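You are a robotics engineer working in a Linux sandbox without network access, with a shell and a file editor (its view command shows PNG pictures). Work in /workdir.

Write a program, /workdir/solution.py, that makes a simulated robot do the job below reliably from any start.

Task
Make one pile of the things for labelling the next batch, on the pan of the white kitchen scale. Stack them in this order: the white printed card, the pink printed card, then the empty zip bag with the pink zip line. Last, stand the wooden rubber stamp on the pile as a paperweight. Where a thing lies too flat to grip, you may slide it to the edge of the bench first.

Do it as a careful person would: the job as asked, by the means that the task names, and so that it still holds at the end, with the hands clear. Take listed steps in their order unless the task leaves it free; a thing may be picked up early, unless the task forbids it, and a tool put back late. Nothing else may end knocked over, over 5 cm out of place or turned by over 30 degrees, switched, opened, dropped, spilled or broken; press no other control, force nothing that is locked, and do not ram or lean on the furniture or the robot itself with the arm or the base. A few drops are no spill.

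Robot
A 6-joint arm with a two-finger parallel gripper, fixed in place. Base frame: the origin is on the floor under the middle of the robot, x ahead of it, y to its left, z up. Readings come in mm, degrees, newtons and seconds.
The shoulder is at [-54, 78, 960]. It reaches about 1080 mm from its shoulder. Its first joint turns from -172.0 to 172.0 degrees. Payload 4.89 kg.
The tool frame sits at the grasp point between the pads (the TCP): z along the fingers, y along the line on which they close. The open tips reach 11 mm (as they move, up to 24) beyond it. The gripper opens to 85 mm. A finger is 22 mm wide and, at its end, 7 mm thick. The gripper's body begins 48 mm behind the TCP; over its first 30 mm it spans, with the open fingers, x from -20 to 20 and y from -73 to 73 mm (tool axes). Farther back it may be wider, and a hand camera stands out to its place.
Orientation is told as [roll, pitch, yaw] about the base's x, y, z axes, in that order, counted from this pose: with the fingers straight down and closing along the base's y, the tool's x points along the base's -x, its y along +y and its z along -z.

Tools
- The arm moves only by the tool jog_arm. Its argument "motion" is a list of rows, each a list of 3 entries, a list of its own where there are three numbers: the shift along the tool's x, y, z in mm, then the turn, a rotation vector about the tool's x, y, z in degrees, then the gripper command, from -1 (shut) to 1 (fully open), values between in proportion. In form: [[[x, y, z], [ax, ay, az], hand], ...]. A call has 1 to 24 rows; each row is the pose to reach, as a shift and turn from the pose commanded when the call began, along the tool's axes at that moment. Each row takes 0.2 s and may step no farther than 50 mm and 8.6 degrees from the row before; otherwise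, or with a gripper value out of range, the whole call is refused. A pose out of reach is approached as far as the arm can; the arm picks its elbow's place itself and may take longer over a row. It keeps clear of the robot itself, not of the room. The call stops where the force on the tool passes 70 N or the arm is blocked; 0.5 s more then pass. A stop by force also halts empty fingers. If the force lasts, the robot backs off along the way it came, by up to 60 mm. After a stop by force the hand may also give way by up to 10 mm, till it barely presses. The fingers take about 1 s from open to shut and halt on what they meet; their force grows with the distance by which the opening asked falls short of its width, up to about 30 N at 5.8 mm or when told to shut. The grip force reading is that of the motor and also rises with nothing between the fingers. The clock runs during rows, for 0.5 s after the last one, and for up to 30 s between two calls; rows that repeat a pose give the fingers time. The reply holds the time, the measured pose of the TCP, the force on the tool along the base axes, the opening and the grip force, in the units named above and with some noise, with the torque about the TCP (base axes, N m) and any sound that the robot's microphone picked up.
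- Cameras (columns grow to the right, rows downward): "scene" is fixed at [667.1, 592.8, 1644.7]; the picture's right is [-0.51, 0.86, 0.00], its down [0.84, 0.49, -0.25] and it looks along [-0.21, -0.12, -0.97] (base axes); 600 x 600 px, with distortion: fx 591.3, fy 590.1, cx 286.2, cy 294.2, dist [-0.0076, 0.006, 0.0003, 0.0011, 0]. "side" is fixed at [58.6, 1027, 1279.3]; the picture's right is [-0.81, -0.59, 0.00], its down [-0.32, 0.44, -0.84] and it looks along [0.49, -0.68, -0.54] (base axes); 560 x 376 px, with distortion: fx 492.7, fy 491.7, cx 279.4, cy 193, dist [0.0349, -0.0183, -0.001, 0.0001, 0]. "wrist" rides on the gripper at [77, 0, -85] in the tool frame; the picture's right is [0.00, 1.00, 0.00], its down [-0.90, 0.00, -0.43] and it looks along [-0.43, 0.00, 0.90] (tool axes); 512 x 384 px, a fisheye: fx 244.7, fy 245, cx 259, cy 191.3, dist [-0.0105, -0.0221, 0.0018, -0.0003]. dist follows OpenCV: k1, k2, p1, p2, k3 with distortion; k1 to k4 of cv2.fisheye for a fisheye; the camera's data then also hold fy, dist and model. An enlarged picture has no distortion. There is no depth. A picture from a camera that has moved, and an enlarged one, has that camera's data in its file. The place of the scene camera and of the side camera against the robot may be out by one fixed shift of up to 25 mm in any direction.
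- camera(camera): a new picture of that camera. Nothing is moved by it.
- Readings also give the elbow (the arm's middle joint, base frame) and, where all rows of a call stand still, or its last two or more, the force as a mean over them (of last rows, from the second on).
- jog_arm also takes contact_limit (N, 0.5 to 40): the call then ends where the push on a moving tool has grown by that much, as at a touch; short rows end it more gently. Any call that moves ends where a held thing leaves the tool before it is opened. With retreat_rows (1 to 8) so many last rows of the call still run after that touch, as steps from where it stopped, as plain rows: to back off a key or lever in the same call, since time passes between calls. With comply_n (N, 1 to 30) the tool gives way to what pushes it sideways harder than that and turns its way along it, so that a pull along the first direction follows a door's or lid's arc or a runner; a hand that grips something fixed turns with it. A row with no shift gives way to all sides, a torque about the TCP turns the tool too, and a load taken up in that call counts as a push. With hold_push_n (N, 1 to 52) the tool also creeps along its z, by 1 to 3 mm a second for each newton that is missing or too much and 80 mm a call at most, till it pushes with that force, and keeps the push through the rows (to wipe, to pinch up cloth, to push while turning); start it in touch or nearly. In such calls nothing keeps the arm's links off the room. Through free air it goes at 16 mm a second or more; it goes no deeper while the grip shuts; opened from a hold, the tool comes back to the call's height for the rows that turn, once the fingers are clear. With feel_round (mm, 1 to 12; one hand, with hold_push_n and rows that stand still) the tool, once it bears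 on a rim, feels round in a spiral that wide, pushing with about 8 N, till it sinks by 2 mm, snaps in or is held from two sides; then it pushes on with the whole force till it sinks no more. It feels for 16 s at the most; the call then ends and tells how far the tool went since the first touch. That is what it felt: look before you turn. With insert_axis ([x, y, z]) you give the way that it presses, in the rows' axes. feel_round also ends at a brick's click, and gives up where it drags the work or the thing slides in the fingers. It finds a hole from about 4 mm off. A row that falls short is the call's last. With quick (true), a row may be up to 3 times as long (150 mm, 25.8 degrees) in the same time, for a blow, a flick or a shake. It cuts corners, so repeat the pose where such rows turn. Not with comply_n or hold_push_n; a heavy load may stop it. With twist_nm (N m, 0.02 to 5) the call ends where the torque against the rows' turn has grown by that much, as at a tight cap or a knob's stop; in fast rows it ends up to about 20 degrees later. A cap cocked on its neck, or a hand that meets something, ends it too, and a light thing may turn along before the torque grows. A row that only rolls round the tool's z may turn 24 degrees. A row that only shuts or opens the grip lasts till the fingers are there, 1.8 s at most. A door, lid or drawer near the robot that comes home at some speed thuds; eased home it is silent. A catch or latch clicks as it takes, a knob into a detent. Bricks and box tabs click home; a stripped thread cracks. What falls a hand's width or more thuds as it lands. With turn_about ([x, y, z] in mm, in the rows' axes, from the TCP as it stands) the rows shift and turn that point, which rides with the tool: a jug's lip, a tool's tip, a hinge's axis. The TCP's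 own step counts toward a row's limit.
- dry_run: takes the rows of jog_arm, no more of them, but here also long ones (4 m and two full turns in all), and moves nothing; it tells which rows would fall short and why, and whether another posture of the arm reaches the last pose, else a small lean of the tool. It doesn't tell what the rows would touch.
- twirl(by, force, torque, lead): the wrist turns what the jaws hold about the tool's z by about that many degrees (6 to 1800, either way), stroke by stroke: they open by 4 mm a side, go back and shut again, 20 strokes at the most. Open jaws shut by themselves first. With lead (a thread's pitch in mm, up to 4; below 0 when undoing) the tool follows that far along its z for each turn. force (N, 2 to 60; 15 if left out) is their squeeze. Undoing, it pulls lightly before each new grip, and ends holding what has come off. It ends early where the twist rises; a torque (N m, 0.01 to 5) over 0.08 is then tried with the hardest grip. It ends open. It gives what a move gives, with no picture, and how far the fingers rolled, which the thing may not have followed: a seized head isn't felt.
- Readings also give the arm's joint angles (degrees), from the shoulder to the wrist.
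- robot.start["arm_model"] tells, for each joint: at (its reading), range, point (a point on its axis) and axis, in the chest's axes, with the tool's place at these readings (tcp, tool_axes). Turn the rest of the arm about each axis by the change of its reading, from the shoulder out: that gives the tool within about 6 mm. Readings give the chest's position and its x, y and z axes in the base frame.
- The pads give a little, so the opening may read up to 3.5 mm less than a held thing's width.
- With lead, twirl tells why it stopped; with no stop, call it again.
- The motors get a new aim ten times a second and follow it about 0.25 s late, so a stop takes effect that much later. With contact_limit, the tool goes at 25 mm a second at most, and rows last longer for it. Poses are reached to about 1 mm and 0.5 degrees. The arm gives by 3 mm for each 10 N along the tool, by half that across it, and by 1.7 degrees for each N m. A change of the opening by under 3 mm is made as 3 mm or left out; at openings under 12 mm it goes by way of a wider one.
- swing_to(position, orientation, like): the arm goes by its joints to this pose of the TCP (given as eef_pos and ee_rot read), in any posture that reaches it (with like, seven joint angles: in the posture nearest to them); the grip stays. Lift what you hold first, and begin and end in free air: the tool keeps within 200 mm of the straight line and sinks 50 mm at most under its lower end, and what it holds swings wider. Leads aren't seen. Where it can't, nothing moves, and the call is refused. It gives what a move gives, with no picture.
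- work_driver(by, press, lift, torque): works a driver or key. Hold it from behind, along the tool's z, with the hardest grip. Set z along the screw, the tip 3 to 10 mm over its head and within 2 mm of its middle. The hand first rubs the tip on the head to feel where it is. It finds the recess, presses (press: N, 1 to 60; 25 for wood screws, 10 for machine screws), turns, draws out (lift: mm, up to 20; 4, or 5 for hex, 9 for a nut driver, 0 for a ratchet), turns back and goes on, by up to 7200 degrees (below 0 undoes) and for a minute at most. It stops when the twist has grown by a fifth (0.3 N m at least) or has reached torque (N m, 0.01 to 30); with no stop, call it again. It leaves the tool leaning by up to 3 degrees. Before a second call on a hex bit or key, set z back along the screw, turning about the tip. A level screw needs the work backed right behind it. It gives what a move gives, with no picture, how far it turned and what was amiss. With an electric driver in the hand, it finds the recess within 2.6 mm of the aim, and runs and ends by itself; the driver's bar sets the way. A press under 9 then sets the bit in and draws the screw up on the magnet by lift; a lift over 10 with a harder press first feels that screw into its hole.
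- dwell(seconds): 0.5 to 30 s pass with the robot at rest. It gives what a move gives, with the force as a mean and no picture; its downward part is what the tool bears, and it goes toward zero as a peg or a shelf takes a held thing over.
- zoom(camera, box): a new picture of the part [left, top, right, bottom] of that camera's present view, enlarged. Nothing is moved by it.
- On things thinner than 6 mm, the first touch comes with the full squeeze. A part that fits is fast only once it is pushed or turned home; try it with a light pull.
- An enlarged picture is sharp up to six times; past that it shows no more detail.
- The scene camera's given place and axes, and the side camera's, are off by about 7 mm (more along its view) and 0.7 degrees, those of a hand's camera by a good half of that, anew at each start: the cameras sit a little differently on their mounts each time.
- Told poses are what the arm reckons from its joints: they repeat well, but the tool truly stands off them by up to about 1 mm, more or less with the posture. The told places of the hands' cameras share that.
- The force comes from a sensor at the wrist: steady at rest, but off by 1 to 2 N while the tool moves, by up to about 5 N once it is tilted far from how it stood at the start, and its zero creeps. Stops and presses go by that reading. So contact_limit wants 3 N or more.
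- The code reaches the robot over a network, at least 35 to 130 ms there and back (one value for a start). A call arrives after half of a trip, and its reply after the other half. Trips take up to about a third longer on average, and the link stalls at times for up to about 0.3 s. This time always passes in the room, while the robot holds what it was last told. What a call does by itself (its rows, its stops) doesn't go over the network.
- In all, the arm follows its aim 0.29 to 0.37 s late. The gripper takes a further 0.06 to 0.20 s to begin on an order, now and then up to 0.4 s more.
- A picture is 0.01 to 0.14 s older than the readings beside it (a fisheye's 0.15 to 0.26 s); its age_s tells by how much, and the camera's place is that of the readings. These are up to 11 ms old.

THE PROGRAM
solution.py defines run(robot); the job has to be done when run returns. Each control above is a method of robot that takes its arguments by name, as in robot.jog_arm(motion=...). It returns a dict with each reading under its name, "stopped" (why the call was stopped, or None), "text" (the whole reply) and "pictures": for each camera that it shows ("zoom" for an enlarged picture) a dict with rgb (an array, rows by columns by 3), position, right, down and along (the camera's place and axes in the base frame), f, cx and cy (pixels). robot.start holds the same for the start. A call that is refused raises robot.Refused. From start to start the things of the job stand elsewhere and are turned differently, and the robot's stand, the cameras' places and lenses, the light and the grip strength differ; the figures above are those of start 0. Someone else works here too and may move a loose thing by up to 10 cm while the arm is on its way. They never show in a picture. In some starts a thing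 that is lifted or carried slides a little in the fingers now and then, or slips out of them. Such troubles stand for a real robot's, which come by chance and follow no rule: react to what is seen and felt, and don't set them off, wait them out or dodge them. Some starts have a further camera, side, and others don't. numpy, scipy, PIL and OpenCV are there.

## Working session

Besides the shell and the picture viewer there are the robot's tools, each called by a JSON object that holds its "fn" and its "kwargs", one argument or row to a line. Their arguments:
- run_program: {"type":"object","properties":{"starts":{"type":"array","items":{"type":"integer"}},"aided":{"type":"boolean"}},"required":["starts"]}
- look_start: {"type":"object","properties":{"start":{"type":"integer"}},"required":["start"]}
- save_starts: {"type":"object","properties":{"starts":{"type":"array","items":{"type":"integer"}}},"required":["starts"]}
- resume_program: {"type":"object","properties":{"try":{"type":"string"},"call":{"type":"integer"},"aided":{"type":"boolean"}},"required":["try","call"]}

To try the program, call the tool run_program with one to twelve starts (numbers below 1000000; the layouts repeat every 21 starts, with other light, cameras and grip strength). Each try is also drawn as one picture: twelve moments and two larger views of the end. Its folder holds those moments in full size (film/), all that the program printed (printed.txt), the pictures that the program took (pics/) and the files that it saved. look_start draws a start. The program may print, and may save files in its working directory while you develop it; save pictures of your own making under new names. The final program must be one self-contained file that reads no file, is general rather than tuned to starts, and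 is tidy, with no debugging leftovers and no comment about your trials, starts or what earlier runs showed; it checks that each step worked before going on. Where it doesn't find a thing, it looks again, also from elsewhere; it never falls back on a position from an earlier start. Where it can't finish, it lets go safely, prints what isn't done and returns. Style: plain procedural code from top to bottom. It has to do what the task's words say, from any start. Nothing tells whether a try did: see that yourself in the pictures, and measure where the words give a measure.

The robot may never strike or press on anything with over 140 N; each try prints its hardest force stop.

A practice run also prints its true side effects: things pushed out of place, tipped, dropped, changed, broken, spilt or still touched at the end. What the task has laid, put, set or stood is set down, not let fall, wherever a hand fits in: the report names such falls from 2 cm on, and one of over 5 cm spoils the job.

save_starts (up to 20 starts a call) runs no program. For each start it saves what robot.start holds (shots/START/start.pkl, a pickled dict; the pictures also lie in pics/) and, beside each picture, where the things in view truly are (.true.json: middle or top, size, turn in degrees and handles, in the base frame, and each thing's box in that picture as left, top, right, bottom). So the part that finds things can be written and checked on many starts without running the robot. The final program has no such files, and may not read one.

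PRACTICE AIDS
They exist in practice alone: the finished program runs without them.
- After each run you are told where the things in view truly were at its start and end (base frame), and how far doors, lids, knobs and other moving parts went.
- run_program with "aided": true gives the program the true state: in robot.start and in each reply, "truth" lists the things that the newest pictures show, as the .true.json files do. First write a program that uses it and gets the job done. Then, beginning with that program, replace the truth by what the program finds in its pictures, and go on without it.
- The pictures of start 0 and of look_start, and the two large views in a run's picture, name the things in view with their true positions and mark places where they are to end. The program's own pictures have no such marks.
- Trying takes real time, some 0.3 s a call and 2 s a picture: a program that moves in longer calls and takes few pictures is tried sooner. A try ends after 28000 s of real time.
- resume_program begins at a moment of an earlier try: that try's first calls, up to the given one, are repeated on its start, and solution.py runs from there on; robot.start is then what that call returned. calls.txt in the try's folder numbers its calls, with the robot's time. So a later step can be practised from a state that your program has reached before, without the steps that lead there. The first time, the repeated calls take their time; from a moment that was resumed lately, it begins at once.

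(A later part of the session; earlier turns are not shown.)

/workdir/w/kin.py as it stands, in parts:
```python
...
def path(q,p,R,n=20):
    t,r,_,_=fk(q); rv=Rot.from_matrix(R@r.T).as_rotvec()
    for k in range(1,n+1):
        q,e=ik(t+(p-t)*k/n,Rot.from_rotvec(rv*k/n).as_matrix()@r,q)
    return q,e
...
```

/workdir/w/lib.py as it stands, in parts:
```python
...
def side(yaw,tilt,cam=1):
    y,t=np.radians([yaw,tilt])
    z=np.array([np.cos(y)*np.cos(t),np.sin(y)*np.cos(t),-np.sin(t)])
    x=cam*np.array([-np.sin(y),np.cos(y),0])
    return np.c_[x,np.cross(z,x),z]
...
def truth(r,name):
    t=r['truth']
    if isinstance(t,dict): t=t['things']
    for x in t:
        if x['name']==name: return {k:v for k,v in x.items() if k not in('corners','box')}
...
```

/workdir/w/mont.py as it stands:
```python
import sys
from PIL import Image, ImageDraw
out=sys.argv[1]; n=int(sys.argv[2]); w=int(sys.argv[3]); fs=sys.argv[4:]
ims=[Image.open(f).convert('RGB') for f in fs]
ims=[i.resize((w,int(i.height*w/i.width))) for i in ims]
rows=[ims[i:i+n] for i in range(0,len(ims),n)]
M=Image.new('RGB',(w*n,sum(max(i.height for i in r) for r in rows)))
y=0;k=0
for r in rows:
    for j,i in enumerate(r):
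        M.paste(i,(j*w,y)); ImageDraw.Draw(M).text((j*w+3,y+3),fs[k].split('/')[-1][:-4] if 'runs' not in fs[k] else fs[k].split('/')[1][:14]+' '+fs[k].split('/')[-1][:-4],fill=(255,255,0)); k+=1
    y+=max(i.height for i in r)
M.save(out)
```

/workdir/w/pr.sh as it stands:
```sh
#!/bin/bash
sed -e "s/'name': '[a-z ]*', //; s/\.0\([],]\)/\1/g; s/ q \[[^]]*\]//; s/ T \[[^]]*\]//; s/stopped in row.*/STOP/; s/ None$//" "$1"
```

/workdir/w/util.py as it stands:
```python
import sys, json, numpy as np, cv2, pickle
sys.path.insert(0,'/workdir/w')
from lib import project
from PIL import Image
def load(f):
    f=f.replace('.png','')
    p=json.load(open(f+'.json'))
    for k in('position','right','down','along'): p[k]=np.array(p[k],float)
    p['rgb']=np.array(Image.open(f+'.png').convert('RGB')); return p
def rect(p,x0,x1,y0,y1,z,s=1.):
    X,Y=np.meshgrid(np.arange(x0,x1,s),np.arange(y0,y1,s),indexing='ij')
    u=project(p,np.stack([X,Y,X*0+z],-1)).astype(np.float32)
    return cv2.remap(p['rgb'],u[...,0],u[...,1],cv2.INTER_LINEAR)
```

View /workdir/w/m.png

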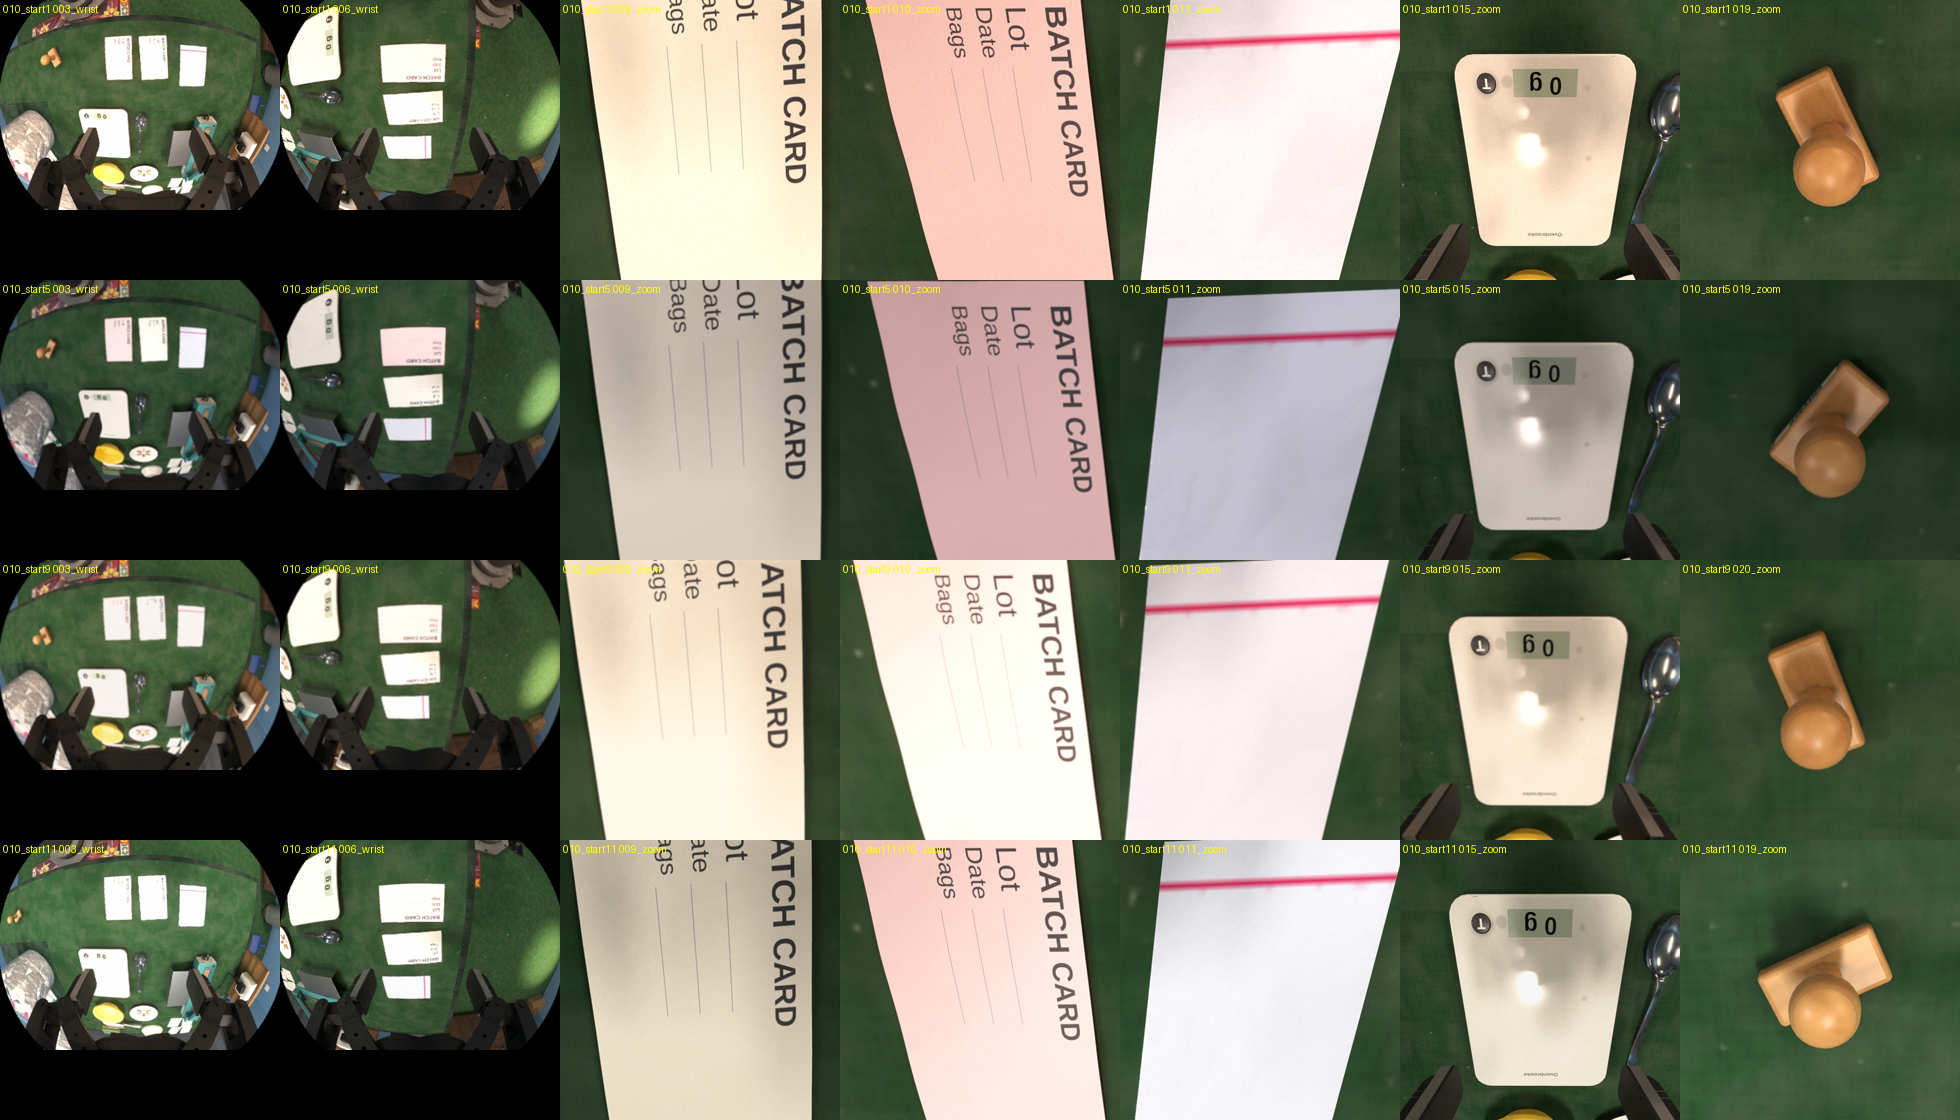

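```bash
cd /workdir
cat > /tmp/a.py <<'E'
import sys,glob; sys.path.insert(0,'w')
from util import *
np.set_printoptions(precision=0,suppress=True,linewidth=200)
for s in (1,5,9,11):
    for f in sorted(glob.glob(f'runs/010_start{s}/pics/*.png'))[3:]:
        a=load(f)['rgb'].astype(float); g=a.mean(2); lin=((a/255)**2.2).mean(2)
        print(s,f[-13:],round(g.mean()),np.percentile(g,[25,50,75,90]),'lin',round(lin.mean(),3),'logmean',round(np.exp(np.log(lin+1e-3).mean()),3))
for s in range(1,13):
    T=json.load(open(f'runs/010_start{s}/truth.json'))
    z=sorted(glob.glob(f'runs/010_start{s}/pics/*zoom.png')); o=[]
    sc=load(f'runs/010_start{s}/pics/000_scene.png')
    for f,n in zip(z,T):
        if 'stamp' in n: break
        c=T[n]['centre']
        o.append(np.median(rect(load(f),c[0]+5,c[0]+35,c[1]-25,c[1]+5,721).reshape(-1,3),0))
    for n in list(T)[:3]:
        c=T[n]['centre']
        o.append(np.median(rect(sc,c[0]-15,c[0]+15,c[1]-15,c[1]+15,721).reshape(-1,3),0))
    print(s,*o)
E
python3 /tmp/a.py
```

```text
1 003_wrist.png 92 [ 53.  73.  96. 242.] lin 0.192 logmean 0.062
1 006_wrist.png 86 [ 47.  65.  82. 250.] lin 0.186 logmean 0.05
1 008_wrist.png 85 [ 46.  63.  78. 243.] lin 0.18 logmean 0.049
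1 /009_zoom.png 192 [207. 232. 242. 246.] lin 0.653 logmean 0.391
1 /010_zoom.png 160 [ 52. 212. 216. 218.] lin 0.475 logmean 0.247
1 /011_zoom.png 202 [210. 246. 249. 251.] lin 0.715 logmean 0.451
1 014_wrist.png 86 [ 40.  54. 131. 227.] lin 0.192 logmean 0.047
1 /015_zoom.png 111 [ 47.  57. 206. 232.] lin 0.279 logmean 0.093
1 018_wrist.png 70 [ 47.  61.  73. 124.] lin 0.107 logmean 0.038
1 /019_zoom.png 62 [50. 55. 61. 93.] lin 0.06 logmean 0.043
5 003_wrist.png 75 [ 43.  57.  81. 186.] lin 0.136 logmean 0.039
5 006_wrist.png 75 [ 41.  54.  67. 220.] lin 0.144 logmean 0.037
5 008_wrist.png 79 [ 44.  57.  69. 238.] lin 0.163 logmean 0.041
5 /009_zoom.png 151 [136. 180. 195. 204.] lin 0.389 logmean 0.222
5 /010_zoom.png 137 [ 42. 180. 187. 189.] lin 0.337 logmean 0.173
5 /011_zoom.png 150 [ 49. 189. 196. 198.] lin 0.389 logmean 0.217
5 014_wrist.png 87 [ 42.  56. 117. 227.] lin 0.189 logmean 0.048
5 /015_zoom.png 86 [ 36.  42. 159. 189.] lin 0.166 logmean 0.051
5 018_wrist.png 68 [ 48.  60.  71. 124.] lin 0.102 logmean 0.037
5 /019_zoom.png 46 [37. 41. 45. 68.] lin 0.031 logmean 0.022
9 003_wrist.png 87 [ 53.  73.  94. 213.] lin 0.169 logmean 0.057
9 006_wrist.png 82 [ 45.  61.  76. 248.] lin 0.174 logmean 0.045
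9 008_wrist.png 95 [ 56.  78.  93. 254.] lin 0.209 logmean 0.067
9 /009_zoom.png 187 [158. 225. 240. 245.] lin 0.618 logmean 0.365
9 /010_zoom.png 189 [ 68. 246. 251. 252.] lin 0.654 logmean 0.372
9 /011_zoom.png 195 [184. 240. 244. 246.] lin 0.666 logmean 0.417
9 014_wrist.png 86 [ 41.  58. 121. 225.] lin 0.187 logmean 0.048
9 /015_zoom.png 108 [ 48.  57. 196. 232.] lin 0.26 logmean 0.088
9 019_wrist.png 77 [ 55.  72.  84. 142.] lin 0.12 logmean 0.049
9 /020_zoom.png 61 [51. 56. 60. 82.] lin 0.056 logmean 0.043
11 003_wrist.png 97 [ 59.  84. 104. 248.] lin 0.206 logmean 0.071
11 006_wrist.png 81 [ 44.  61.  76. 251.] lin 0.175 logmean 0.042
11 008_wrist.png 90 [ 51.  73.  88. 249.] lin 0.195 logmean 0.056
11 /009_zoom.png 160 [159. 188. 209. 218.] lin 0.443 logmean 0.254
11 /010_zoom.png 175 [ 58. 226. 236. 240.] lin 0.564 logmean 0.306
11 /011_zoom.png 198 [193. 243. 247. 249.] lin 0.688 logmean 0.433
11 014_wrist.png 88 [ 42.  59. 124. 232.] lin 0.197 logmean 0.049
11 /015_zoom.png 104 [ 46.  54. 189. 226.] lin 0.244 logmean 0.081
11 018_wrist.png 79 [ 57.  78.  95. 133.] lin 0.12 logmean 0.052
11 /019_zoom.png 75 [ 62.  67.  72. 111.] lin 0.093 logmean 0.065
1 [255. 255. 229.] [254. 205. 190.] [255. 247. 246.] [255. 255. 248.] [255. 242. 229.] [255. 247. 246.]
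2 [233. 221. 200.] [232. 188. 181.] [210. 207. 215.] [235. 225. 208.] [235. 196. 191.] [204. 201. 209.]
3 [218. 219. 221.] [218. 187. 201.] [190. 200. 231.] [234. 232. 232.] [234. 201. 215.] [201. 208. 233.]
4 [213. 215. 207.] [219. 189. 193.] [209. 221. 242.] [251. 250. 237.] [249. 220. 216.] [224. 231. 240.]
5 [218. 205. 191.] [217. 174. 174.] [194. 192. 206.] [255. 249. 233.] [255. 218. 215.] [245. 238. 244.]
6 [226. 212. 188.] [214. 170. 160.] [195. 189. 192.] [251. 251. 240.] [249. 218. 218.] [252. 253. 254.]
7 [231. 217. 208.] [237. 192. 195.] [197. 193. 211.] [238. 239. 235.] [237. 213. 218.] [234. 238. 247.]
8 [220. 220. 200.] [238. 205. 197.] [184. 192. 199.] [254. 245. 214.] [250. 201. 184.] [253. 249. 245.]
9 [255. 250. 232.] [255. 255. 247.] [252. 240. 242.] [239. 233. 214.] [237. 202. 193.] [211. 208. 212.]
10 [224. 214. 200.] [214. 175. 175.] [175. 175. 188.] [247. 245. 236.] [248. 220. 220.] [220. 223. 235.]
11 [234. 223. 199.] [255. 233. 224.] [248. 246. 250.] [242. 240. 223.] [246. 219. 212.] [218. 219. 224.]
12 [206. 201. 190.] [211. 178. 178.] [171. 177. 189.] [254. 254. 251.] [254. 227. 231.] [250. 253. 254.]
```

```bash
cd /workdir && cat w/lib.py && ls w runs shots | head -120
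```

```text
import numpy as np, cv2
from scipy.spatial.transform import Rotation as Rot
np.set_printoptions(precision=1,suppress=True,linewidth=200)
DOWN=np.diag([-1.,1,-1])
def pose(r):
    return np.array(r['eef_pos'],float), Rot.from_euler('xyz',r['ee_rot'],degrees=True).as_matrix()@DOWN
def hand(mm): return float(np.clip(mm/42.5-1,-1,1))
def down(yaw): return Rot.from_euler('z',yaw,degrees=True).as_matrix()@DOWN
def side(yaw,tilt,cam=1):
    y,t=np.radians([yaw,tilt])
    z=np.array([np.cos(y)*np.cos(t),np.sin(y)*np.cos(t),-np.sin(t)])
    x=cam*np.array([-np.sin(y),np.cos(y),0])
    return np.c_[x,np.cross(z,x),z]
S={}
def show(tag,r):
    print(tag,'t',r['time'],'p',r['eef_pos'],'r',r['ee_rot'],'F',r['force'],'T',r['torque'],'o',r['opening'],r['finger_force'],'q',r['joint angles'],r['stopped'],flush=True)
def go(robot,p=None,R=None,g=None,step=40,turn=7.5,hold=0,tag='go',**kw):
    p0,R0=pose(S['r'])
    p=p0 if p is None else np.array(p,float); R=R0 if R is None else R
    if g is not None: S['g']=g
    rv=Rot.from_matrix(R0.T@R).as_rotvec(degrees=True)
    n=max(1,int(np.ceil(max(np.linalg.norm(p-p0)/step,np.linalg.norm(rv)/turn))))
    if n+hold>24:
        f=20/n
        go(robot,p0+(p-p0)*f,R0@Rot.from_rotvec(rv*f,degrees=True).as_matrix(),None,step*1.01,turn*1.01,0,tag,**kw)
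        return go(robot,p,R,None,step,turn,hold,tag,**kw)
    rows=[[(R0.T@(p-p0)*k/n).tolist(),(rv*k/n).tolist(),hand(S['g'])] for k in range(1,n+1)]
    rows+=[rows[-1]]*hold
    S['r']=robot.jog_arm(motion=rows,**kw); show(tag,S['r']); return S['r']
def rel(robot,d,n=1,g=None,hold=0,tag='rel',**kw):
    p0,R0=pose(S['r'])
    if g is not None: S['g']=g
    rows=[[(R0.T@np.array(d,float)*k/n).tolist(),[0,0,0],hand(S['g'])] for k in range(1,n+1)]
    rows+=[rows[-1]]*hold
    S['r']=robot.jog_arm(motion=rows,**kw); show(tag,S['r']); return S['r']
def project(pic,P):
    P=np.asarray(P,float); d=P-pic['position']
    x,y,z=d@pic['right'],d@pic['down'],d@pic['along']
    k=list(pic.get('dist',[0]*5)); 
    if pic.get('model')=='fisheye':
        r=np.hypot(x,y)+1e-9; t=np.arctan2(r,z)
        s=t*(1+k[0]*t**2+k[1]*t**4+k[2]*t**6+k[3]*t**8)/r
        a,b=x*s,y*s
    else:
        a,b=x/z,y/z; r2=a*a+b*b; s=1+k[0]*r2+k[1]*r2**2+k[4]*r2**3
        a,b=a*s+2*k[2]*a*b+k[3]*(r2+2*a*a),b*s+k[2]*(r2+2*b*b)+2*k[3]*a*b
    return np.stack([pic['cx']+pic['f']*a,pic['cy']+pic.get('fy',pic['f'])*b],-1)
def zoom_at(robot,cam,P,rad):
    if cam not in S: S[cam]=robot.start['pictures'].get(cam) or robot.camera(camera=cam)['pictures'][cam]
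    pic=S[cam]
    u=project(pic,P); s=rad*pic['f']/np.linalg.norm(np.array(P)-pic['position'])
    h,w=pic['rgb'].shape[:2]
    box=[int(max(0,u[0]-s)),int(max(0,u[1]-s)),int(min(w,u[0]+s)),int(min(h,u[1]+s))]
    try: return robot.zoom(camera=cam,box=box)
    except robot.Refused as e: print('zoom refused',e)
def truth(r,name):
    t=r['truth']
    if isinstance(t,dict): t=t['things']
    for x in t:
        if x['name']==name: return {k:v for k,v in x.items() if k not in('corners','box')}
def tr(robot,name,tag=''):
    r=robot.camera(camera='wrist'); t=truth(r,name)
    if t is None: t=truth(robot.camera(camera='scene'),name)
    print('   ',tag,t); return t
def rows_abs(robot,pts,R,gs,tag='rows',**kw):
    p0,R0=pose(S['r']); rv=Rot.from_matrix(R0.T@R).as_rotvec(degrees=True).tolist()
    S['g']=gs[-1]
    S['r']=robot.jog_arm(motion=[[(R0.T@(p-p0)).tolist(),rv,hand(g)] for p,g in zip(pts,gs)],**kw); show(tag,S['r'])
def reach(g): return np.interp(g,[0,30,45,60,75,85],[24,23.7,22,19,15,11])
runs:
003_start0
004_start0
005_start0
006_start0
007_start0
008_start0
009_start0
010_start1
010_start10
010_start11
010_start12
010_start2
010_start3
010_start4
010_start5
010_start6
010_start7
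010_start8
010_start9

shots:
0
1
10
11
12
13
14
15
16
17
18
19
2
20
21
22
23
24
25
26
27
28
29
3
30
31
32
33
34
35
36
37
38
39
4
5
6
7
8
9

w:
e1.py
e2.py
e3.py
e4.py
e5.py
e6.py
e7.py
kin.py
lib.py
m.png
m1.png
m2.png
m3.png
m4.png
mont.py
pr.sh
util.py
```

```bash
cd /workdir && for f in w/e5.py w/e6.py w/e7.py w/util.py w/mont.py w/pr.sh; do echo "=== $f"; cat $f; done; nproc; python3 -c "import cv2, scipy, numpy; print(cv2.__version__, scipy.__version__, numpy.__version__)"
```

```text
=== w/e5.py
def run(robot):
    S['r']=robot.start; S['g']=30
    name='large zip bag'; ex=365
    rel(robot,[-111,0,0],n=14,hold_push_n=5)
    rel(robot,[0,0,50],n=3)
    tr(robot,name,'slid')
    R=side(0,22); z=R[:,2]; n=np.array([-z[2],0,z[0]]); g=50
    def tcp(tip,g): return np.array(tip,float)-reach(g)*z+n*g/2
    go(robot,[330,640,850],down(-90),g=g)
    go(robot,tcp([ex-50,640,760],g),R)
    for h in (712,704,696,688,680):
        go(robot,tcp([ex-12,640,h],g),R)
        r=rel(robot,[20,0,0],n=5,contact_limit=4)
        print('tip',pose(r)[0]-tcp([0,0,0],g))
        rel(robot,[-15,0,0])
    go(robot,tcp([ex-60,640,700],g),R)
    go(robot,tcp([ex-60,778,700],g),R)
    go(robot,tcp([ex-50,778,694],g),R)
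    go(robot,tcp([ex-3,778,694],g),R,step=10,contact_limit=4)
    tr(robot,name,'around')
    go(robot,tcp([ex-3,778,721],g),R,step=5)
    tr(robot,name,'raised')
    rel(robot,[0,0,0],g=0,hold=1)
    t=tr(robot,name,'gripped')
    p,_=pose(S['r']); oc=np.array(t['own_corners']); near=oc[np.argsort(oc[:,0])[:2]].mean(0)
    depth=(p+24*z-near)@z; print('depth',depth)
    rel(robot,[0,0,130],n=7)
    tr(robot,name,'lifted')
    robot.camera(camera='side')
    R=side(0,40); z=R[:,2]
    go(robot,np.array([800,495,880])-24*z,R,step=25)
    tr(robot,name,'above')
    zoom_at(robot,'side',[773,495,810],150)
    show('d',robot.dwell(seconds=1))
    tr(robot,name,'above')
=== w/e6.py
def run(robot):
    S['r']=robot.start; S['g']=0
    name='large zip bag'; pan=np.array([780,495,741.]); depth=26; L=125-depth
    R=side(0,40); z=R[:,2]; n=np.array([-z[2],0,z[0]])
    far=pan+[62,-2,0]
    go(robot,far+[-8,0,L+12]-24*z,R)
    tr(robot,name,'above')
    def arc(angs): return [far+[-L*np.cos(a),0,L*np.sin(a)]-24*z for a in np.radians(angs)]
    rows_abs(robot,[far+[-10,0,L+5]-24*z]+arc([82,76,70,64]),R,[0]*5)
    tr(robot,name,'touch')
    zoom_at(robot,'side',pan+[-20,0,30],120)
    rows_abs(robot,arc([58,52,46,40]),R,[0]*4)
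    tr(robot,name,'touch')
    zoom_at(robot,'side',pan+[-20,0,30],120)
    rows_abs(robot,arc([35,30,25,22]),R,[0]*4)
    tr(robot,name,'touch')
    zoom_at(robot,'side',pan+[-20,0,30],120)
    hs=np.linspace(37,9,7)[1:]; gs=np.linspace(0,60,7)[1:]
    pts=[far+[-np.sqrt(L*L-h*h)-(37-h)*.15,0,h]-reach(g)*z+n*g/2 for h,g in zip(hs,gs)]
    rows_abs(robot,pts,R,list(gs))
    tr(robot,name,'open')
    zoom_at(robot,'side',pan+[-20,0,30],120)
    rel(robot,[-45,0,0],n=8)
    tr(robot,name,'back')
    zoom_at(robot,'side',pan+[-20,0,30],120)
    rel(robot,[-40,0,100],n=4)
    go(robot,[800,495,900],down(0),g=85)
    print(robot.camera(camera='wrist')['truth'])
    robot.zoom(camera='wrist',box=[170,80,350,215])
    name='rubber stamp'
    go(robot,[560,339,900],down(0))
    t=tr(robot,name); robot.zoom(camera='wrist',box=[200,100,320,190])
    zoom_at(robot,'side',t['centre'],60)
    c=t['centre']
    go(robot,[c[0],c[1],850],down(t['yaw']),g=60)
    go(robot,[c[0],c[1],783],step=15)
    rel(robot,[0,0,0],g=0,hold=1)
    tr(robot,name,'grip'); zoom_at(robot,'side',t['centre'],70)
    rel(robot,[0,0,50],n=4)
    tr(robot,name,'lift')
    go(robot,[780,495,830],down(0),step=25)
    tr(robot,name,'above')
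    rel(robot,[0,0,-35],n=8,contact_limit=3)
    tr(robot,name,'down')
    rel(robot,[0,0,0],g=60,hold=1)
    rel(robot,[0,0,80],n=4)
    go(robot,[700,495,950],down(0))
    tr(robot,name,'end');zoom_at(robot,'side',pan+[-20,0,30],120)
=== w/e7.py
import json
def wz(robot,pic,P,rad):
    Q=np.array(P)+np.array([[a,b,0] for a in(-rad,0,rad) for b in(-rad,0,rad)])
    u=project(pic,Q); lo=np.maximum(u.min(0),0); hi=np.minimum(u.max(0),[512,384])
    return robot.zoom(camera='wrist',box=[int(lo[0]),int(lo[1]),int(hi[0]),int(hi[1])])
def run(robot):
    S['r']=robot.start; S['g']=85
    T={n:truth(robot.start,n) for n in['spare white card','batch card','large zip bag','rubber stamp','kitchen scale pan']}
    json.dump(T,open('truth.json','w'))
    c=np.array(T['spare white card']['centre']); pan=np.array(T['kitchen scale pan']['top']); st=np.array(T['rubber stamp']['centre'])
    p,_=pose(S['r']); go(robot,[p[0],p[1],1030])
    go(robot,[c[0]+40,c[1]-30,1020],down(0))
    robot.camera(camera='wrist')
    go(robot,[c[0]-20,c[1]-60,900],down(90))
    robot.camera(camera='wrist')
    go(robot,[c[0]+25,c[1],870],down(0))
    pic=robot.camera(camera='wrist')['pictures']['wrist']
    for n in list(T)[:3]: wz(robot,pic,T[n]['centre'],45)
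    go(robot,[pan[0]-30,pan[1],880],down(0))
    pic=robot.camera(camera='wrist')['pictures']['wrist']
    wz(robot,pic,pan+[-18,0,0],120)
    go(robot,[st[0]-20,(st[1]+pan[1])/2,1000],down(0))
    go(robot,[st[0]-20,st[1],960],down(0))
    r=robot.camera(camera='wrist'); pic=r['pictures']['wrist']
    wz(robot,pic,st,60)
    T2={n:truth(r,n) for n in T}
    json.dump(T2,open('truth2.json','w'))
=== w/util.py
import sys, json, numpy as np, cv2, pickle
sys.path.insert(0,'/workdir/w')
from lib import project
from PIL import Image
def load(f):
    f=f.replace('.png','')
    p=json.load(open(f+'.json'))
    for k in('position','right','down','along'): p[k]=np.array(p[k],float)
    p['rgb']=np.array(Image.open(f+'.png').convert('RGB')); return p
def rect(p,x0,x1,y0,y1,z,s=1.):
    X,Y=np.meshgrid(np.arange(x0,x1,s),np.arange(y0,y1,s),indexing='ij')
    u=project(p,np.stack([X,Y,X*0+z],-1)).astype(np.float32)
    return cv2.remap(p['rgb'],u[...,0],u[...,1],cv2.INTER_LINEAR)
=== w/mont.py
import sys
from PIL import Image, ImageDraw
out=sys.argv[1]; n=int(sys.argv[2]); w=int(sys.argv[3]); fs=sys.argv[4:]
ims=[Image.open(f).convert('RGB') for f in fs]
ims=[i.resize((w,int(i.height*w/i.width))) for i in ims]
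rows=[ims[i:i+n] for i in range(0,len(ims),n)]
M=Image.new('RGB',(w*n,sum(max(i.height for i in r) for r in rows)))
y=0;k=0
for r in rows:
    for j,i in enumerate(r):
        M.paste(i,(j*w,y)); ImageDraw.Draw(M).text((j*w+3,y+3),fs[k].split('/')[-1][:-4] if 'runs' not in fs[k] else fs[k].split('/')[1][:14]+' '+fs[k].split('/')[-1][:-4],fill=(255,255,0)); k+=1
    y+=max(i.height for i in r)
M.save(out)
=== w/pr.sh
#!/bin/bash
sed -e "s/'name': '[a-z ]*', //; s/\.0\([],]\)/\1/g; s/ q \[[^]]*\]//; s/ T \[[^]]*\]//; s/stopped in row.*/STOP/; s/ None$//" "$1"
2
4.12.0 1.16.1 2.3.5
```

```bash
cd /workdir && for f in w/e2.py w/e3.py w/e4.py; do echo "=== $f"; cat $f; done; ls runs/010_start1 runs/010_start1/pics; cat runs/010_start1/truth.json | head -c 3000; ls shots/1 shots/1/pics
```

```text
=== w/e2.py
def dry(robot,p,R,tag):
    p0,R0=pose(S['r'])
    rv=Rot.from_matrix(R0.T@R).as_rotvec(degrees=True)
    r=robot.dry_run(motion=[[(R0.T@(np.array(p)-p0)).tolist(),rv.tolist(),0]]); print(tag,r['text'])
def run(robot):
    S['r']=robot.start; S['g']=30
    y=655; ex=365
    R=side(0,25); z=R[:,2]
    T=np.array([ex-12,y,727.])
    go(robot,[330,y,860],down(-90),g=55)
    go(robot,T-24*z-55*z+[0,0,30],R)
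    go(robot,T-24*z-45*z,R)
    robot.camera(camera='wrist')
    go(robot,T-24*z,R,step=15)
    robot.camera(camera='wrist')
    zoom_at(robot,'side',[380,660,730],90)
    go(robot,T-24*z+[0,0,8],R,g=20,step=3)
    rel(robot,[0,0,0],g=0,hold=2)
    r=robot.camera(camera='wrist'); print(truth(r,'spare white card'))
    zoom_at(robot,'side',[380,660,730],90)
    rel(robot,[0,0,60],n=4)
    r=robot.camera(camera='wrist'); print(truth(r,'spare white card'))
    zoom_at(robot,'side',[380,660,770],90)
    R=side(0,45); z=R[:,2]
    pan=np.array([773,495,738.])
    far=pan+[63,0,0]
    L=106
    go(robot,far-(L+24)*z+[0,0,15],R,step=25)
    r=robot.camera(camera='wrist'); print(truth(r,'spare white card'))
    robot.camera(camera='scene')
    zoom_at(robot,'side',pan+[-20,0,30],120)
    for h in (60,40,20):
        T=far+[-np.sqrt(L*L-h*h)+1,0,h]
        go(robot,T-24*z,R,step=8)
        r=robot.camera(camera='wrist'); print(truth(r,'spare white card'))
    zoom_at(robot,'side',pan+[-20,0,30],120)
    n=np.array([z[0],0,-z[2]])[::-1]
    T=far+[-L+2,0,12]
    go(robot,T-24*z,R,step=8)
    rel(robot,n*10,n=3,g=20,hold=1)
    r=robot.camera(camera='wrist'); print(truth(r,'spare white card'))
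    zoom_at(robot,'side',pan+[-20,0,30],120)
    rel(robot,[-35,0,0],n=7)
    r=robot.camera(camera='wrist'); print(truth(r,'spare white card'))
    zoom_at(robot,'side',pan+[-20,0,30],120)
    rel(robot,[-50,0,100],n=4)
=== w/e3.py
def tr(robot,name,tag=''):
    r=robot.camera(camera='wrist'); t=truth(r,name)
    if t is None: t=truth(robot.camera(camera='scene'),name)
    print('   ',tag,t); return t
def rows_abs(robot,pts,R,gs,tag='rows',**kw):
    p0,R0=pose(S['r']); rv=Rot.from_matrix(R0.T@R).as_rotvec(degrees=True).tolist()
    S['g']=gs[-1]
    S['r']=robot.jog_arm(motion=[[(R0.T@(p-p0)).tolist(),rv,hand(g)] for p,g in zip(pts,gs)],**kw); show(tag,S['r'])
def reach(g): return np.interp(g,[0,30,45,60,75,85],[24,23.7,22,19,15,11])
def sheet(robot,name,ex,pan,level):
    t=truth(robot.camera(camera='scene'),name) or truth(robot.start,name)
    c=np.array(t['centre'],float)
    go(robot,[c[0]+12,c[1],800],down(0),g=30)
    go(robot,[c[0]+12,c[1],752])
    rel(robot,[0,0,-20],n=5,contact_limit=3)
    d=ex+63-45-c[0]
    rel(robot,[d,0,0],n=14,hold_push_n=5)
    rel(robot,[0,0,50],n=3)
    t=tr(robot,name,'slid')
    zoom_at(robot,'side',[380,c[1],730],90)
    y=np.sort(np.array(t['own_corners']),0); oc=np.array(t['own_corners']); y=oc[np.argsort(oc[:,0])[:2],1].mean()
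    R=side(0,25); z=R[:,2]
    T=np.array([ex-14,y,724.])
    go(robot,[330,y,850],down(-90),g=65)
    go(robot,T-24*z-55*z+[0,0,30],R)
    go(robot,T-24*z-45*z,R)
    go(robot,T-24*z,R,step=15)
    tr(robot,name,'around')
    go(robot,T-24*z+[0,0,12],R,g=20,step=3)
    rel(robot,[0,0,0],g=0,hold=1)
    t=tr(robot,name,'gripped')
    p,_=pose(S['r']); oc=np.array(t['own_corners']); near=oc[np.argsort(oc[:,0])[:2]].mean(0)
    depth=(p+24*z-near)@z; print('depth',depth)
    zoom_at(robot,'side',[380,c[1],730],90)
    rel(robot,[0,0,130],n=7)
    tr(robot,name,'lifted')
    zoom_at(robot,'side',[400,c[1],820],100)
    if 'bag' in name: return
    R=side(0,40); z=R[:,2]; n=np.array([-z[2],0,z[0]])
    far=pan+[63,0,level]; L=127-depth
    go(robot,far+[-L*np.cos(np.radians(45)),0,L*np.sin(np.radians(45))+35]-24*z,R,step=25)
    tr(robot,name,'above')
    pts=[far+[-np.sqrt(L*L-h*h),0,h]-24*z for h in (75,68,61,54,47,40)]
    rows_abs(robot,[pts[0]+[0,0,15]]+pts,R,[0]*7)
    tr(robot,name,'touch')
    zoom_at(robot,'side',pan+[-20,0,30],120)
    hs=np.linspace(40,10,7)[1:]; gs=np.linspace(0,60,7)[1:]
    pts=[far+[-np.sqrt(L*L-h*h),0,h]-reach(g)*z+n*g/2 for h,g in zip(hs,gs)]
    rows_abs(robot,pts,R,list(gs))
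    tr(robot,name,'open')
    zoom_at(robot,'side',pan+[-20,0,30],120)
    rel(robot,[-40,0,0],n=8)
    tr(robot,name,'back')
    zoom_at(robot,'side',pan+[-20,0,30],120)
    rel(robot,[-40,0,100],n=4)
def run(robot):
    S['r']=robot.start; S['g']=85
    c=np.array(truth(robot.start,'spare white card')['centre']); pan=np.array(truth(robot.start,'kitchen scale pan')['top'])
    for i,name in enumerate(['spare white card','batch card','large zip bag']):
        print('=====',name)
        if i: go(robot,[500,600,900],down(0))
        sheet(robot,name,c[0]-125,pan,i*2)
=== w/e4.py
def run(robot):
    S['r']=robot.start; S['g']=30
    name='large zip bag'
    rel(robot,[-100,0,0],n=12,hold_push_n=5)
    tr(robot,name,'19')
    for k in (24,29,34,39):
        rel(robot,[-5,0,0],n=2,hold_push_n=5)
        tr(robot,name,k)
    rel(robot,[5,0,0],n=2,hold_push_n=5)
    tr(robot,name,34)
    rel(robot,[0,0,50],n=3)
    tr(robot,name,34)
runs/010_start1:
calls.txt
film
film.png
pics
printed.txt
solution.py
truth.json
truth2.json

runs/010_start1/pics:
000_scene.json
000_scene.png
000_side.json
000_side.png
000_wrist.json
000_wrist.png
003_wrist.json
003_wrist.png
006_wrist.json
006_wrist.png
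008_wrist.json
008_wrist.png
009_zoom.json
009_zoom.png
010_zoom.json
010_zoom.png
011_zoom.json
011_zoom.png
014_wrist.json
014_wrist.png
015_zoom.json
015_zoom.png
018_wrist.json
018_wrist.png
019_zoom.json
019_zoom.png
{"spare white card": {"name": "spare white card", "centre": [540.0, 560.0, 722.0], "top_z": 723.0, "own_corners": [[479.0, 518.0, 720.0], [606.0, 527.0, 720.0], [601.0, 602.0, 720.0], [474.0, 593.0, 720.0]], "lies_open": 1.0}, "batch card": {"name": "batch card", "centre": [540.0, 460.0, 722.0], "top_z": 723.0, "own_corners": [[477.0, 422.0, 720.0], [603.0, 422.0, 720.0], [603.0, 498.0, 720.0], [477.0, 498.0, 720.0]], "lies_open": 1.0}, "large zip bag": {"name": "large zip bag", "centre": [558.0, 680.0, 721.0], "top_z": 722.0, "own_corners": [[624.0, 640.0, 721.0], [621.0, 725.0, 721.0], [496.0, 720.0, 720.0], [499.0, 635.0, 720.0]], "lies_open": 1.0}, "rubber stamp": {"name": "rubber stamp", "centre": [513.0, 246.0, 759.0], "size": [62.0, 32.0, 78.0], "yaw": 26.0, "tilt": 0, "foot_top_z": [720.0, 798.0], "handles": [[513.0, 246.0, 781.0]]}, "kitchen scale pan": {"name": "kitchen scale pan", "top": [823.0, 395.0, 738.0], "size": [146.0, 140.0], "yaw": -90.0}}shots/1:
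pics
start.pkl

shots/1/pics:
000_scene.json
000_scene.png
000_scene.true.json
000_side.json
000_side.png
000_side.true.json
000_wrist.json
000_wrist.png
000_wrist.true.json
```

View /workdir/start0/pics/000_scene.png

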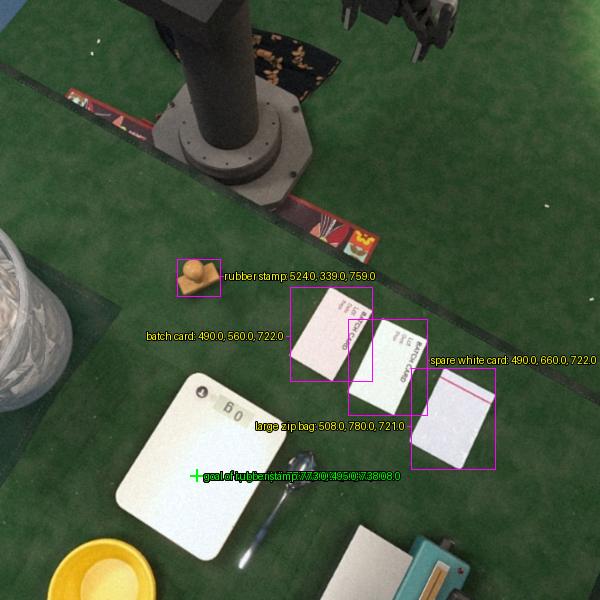

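```bash
cd /workdir && python3 w/mont.py w/m.png 4 480 $(for i in 1 2 3 4 5 6 7 8 9 10 11 12; do ls runs/010_start$i/pics/*_wrist.png | sed -n 2p; done)
```

```text
(no output)
```

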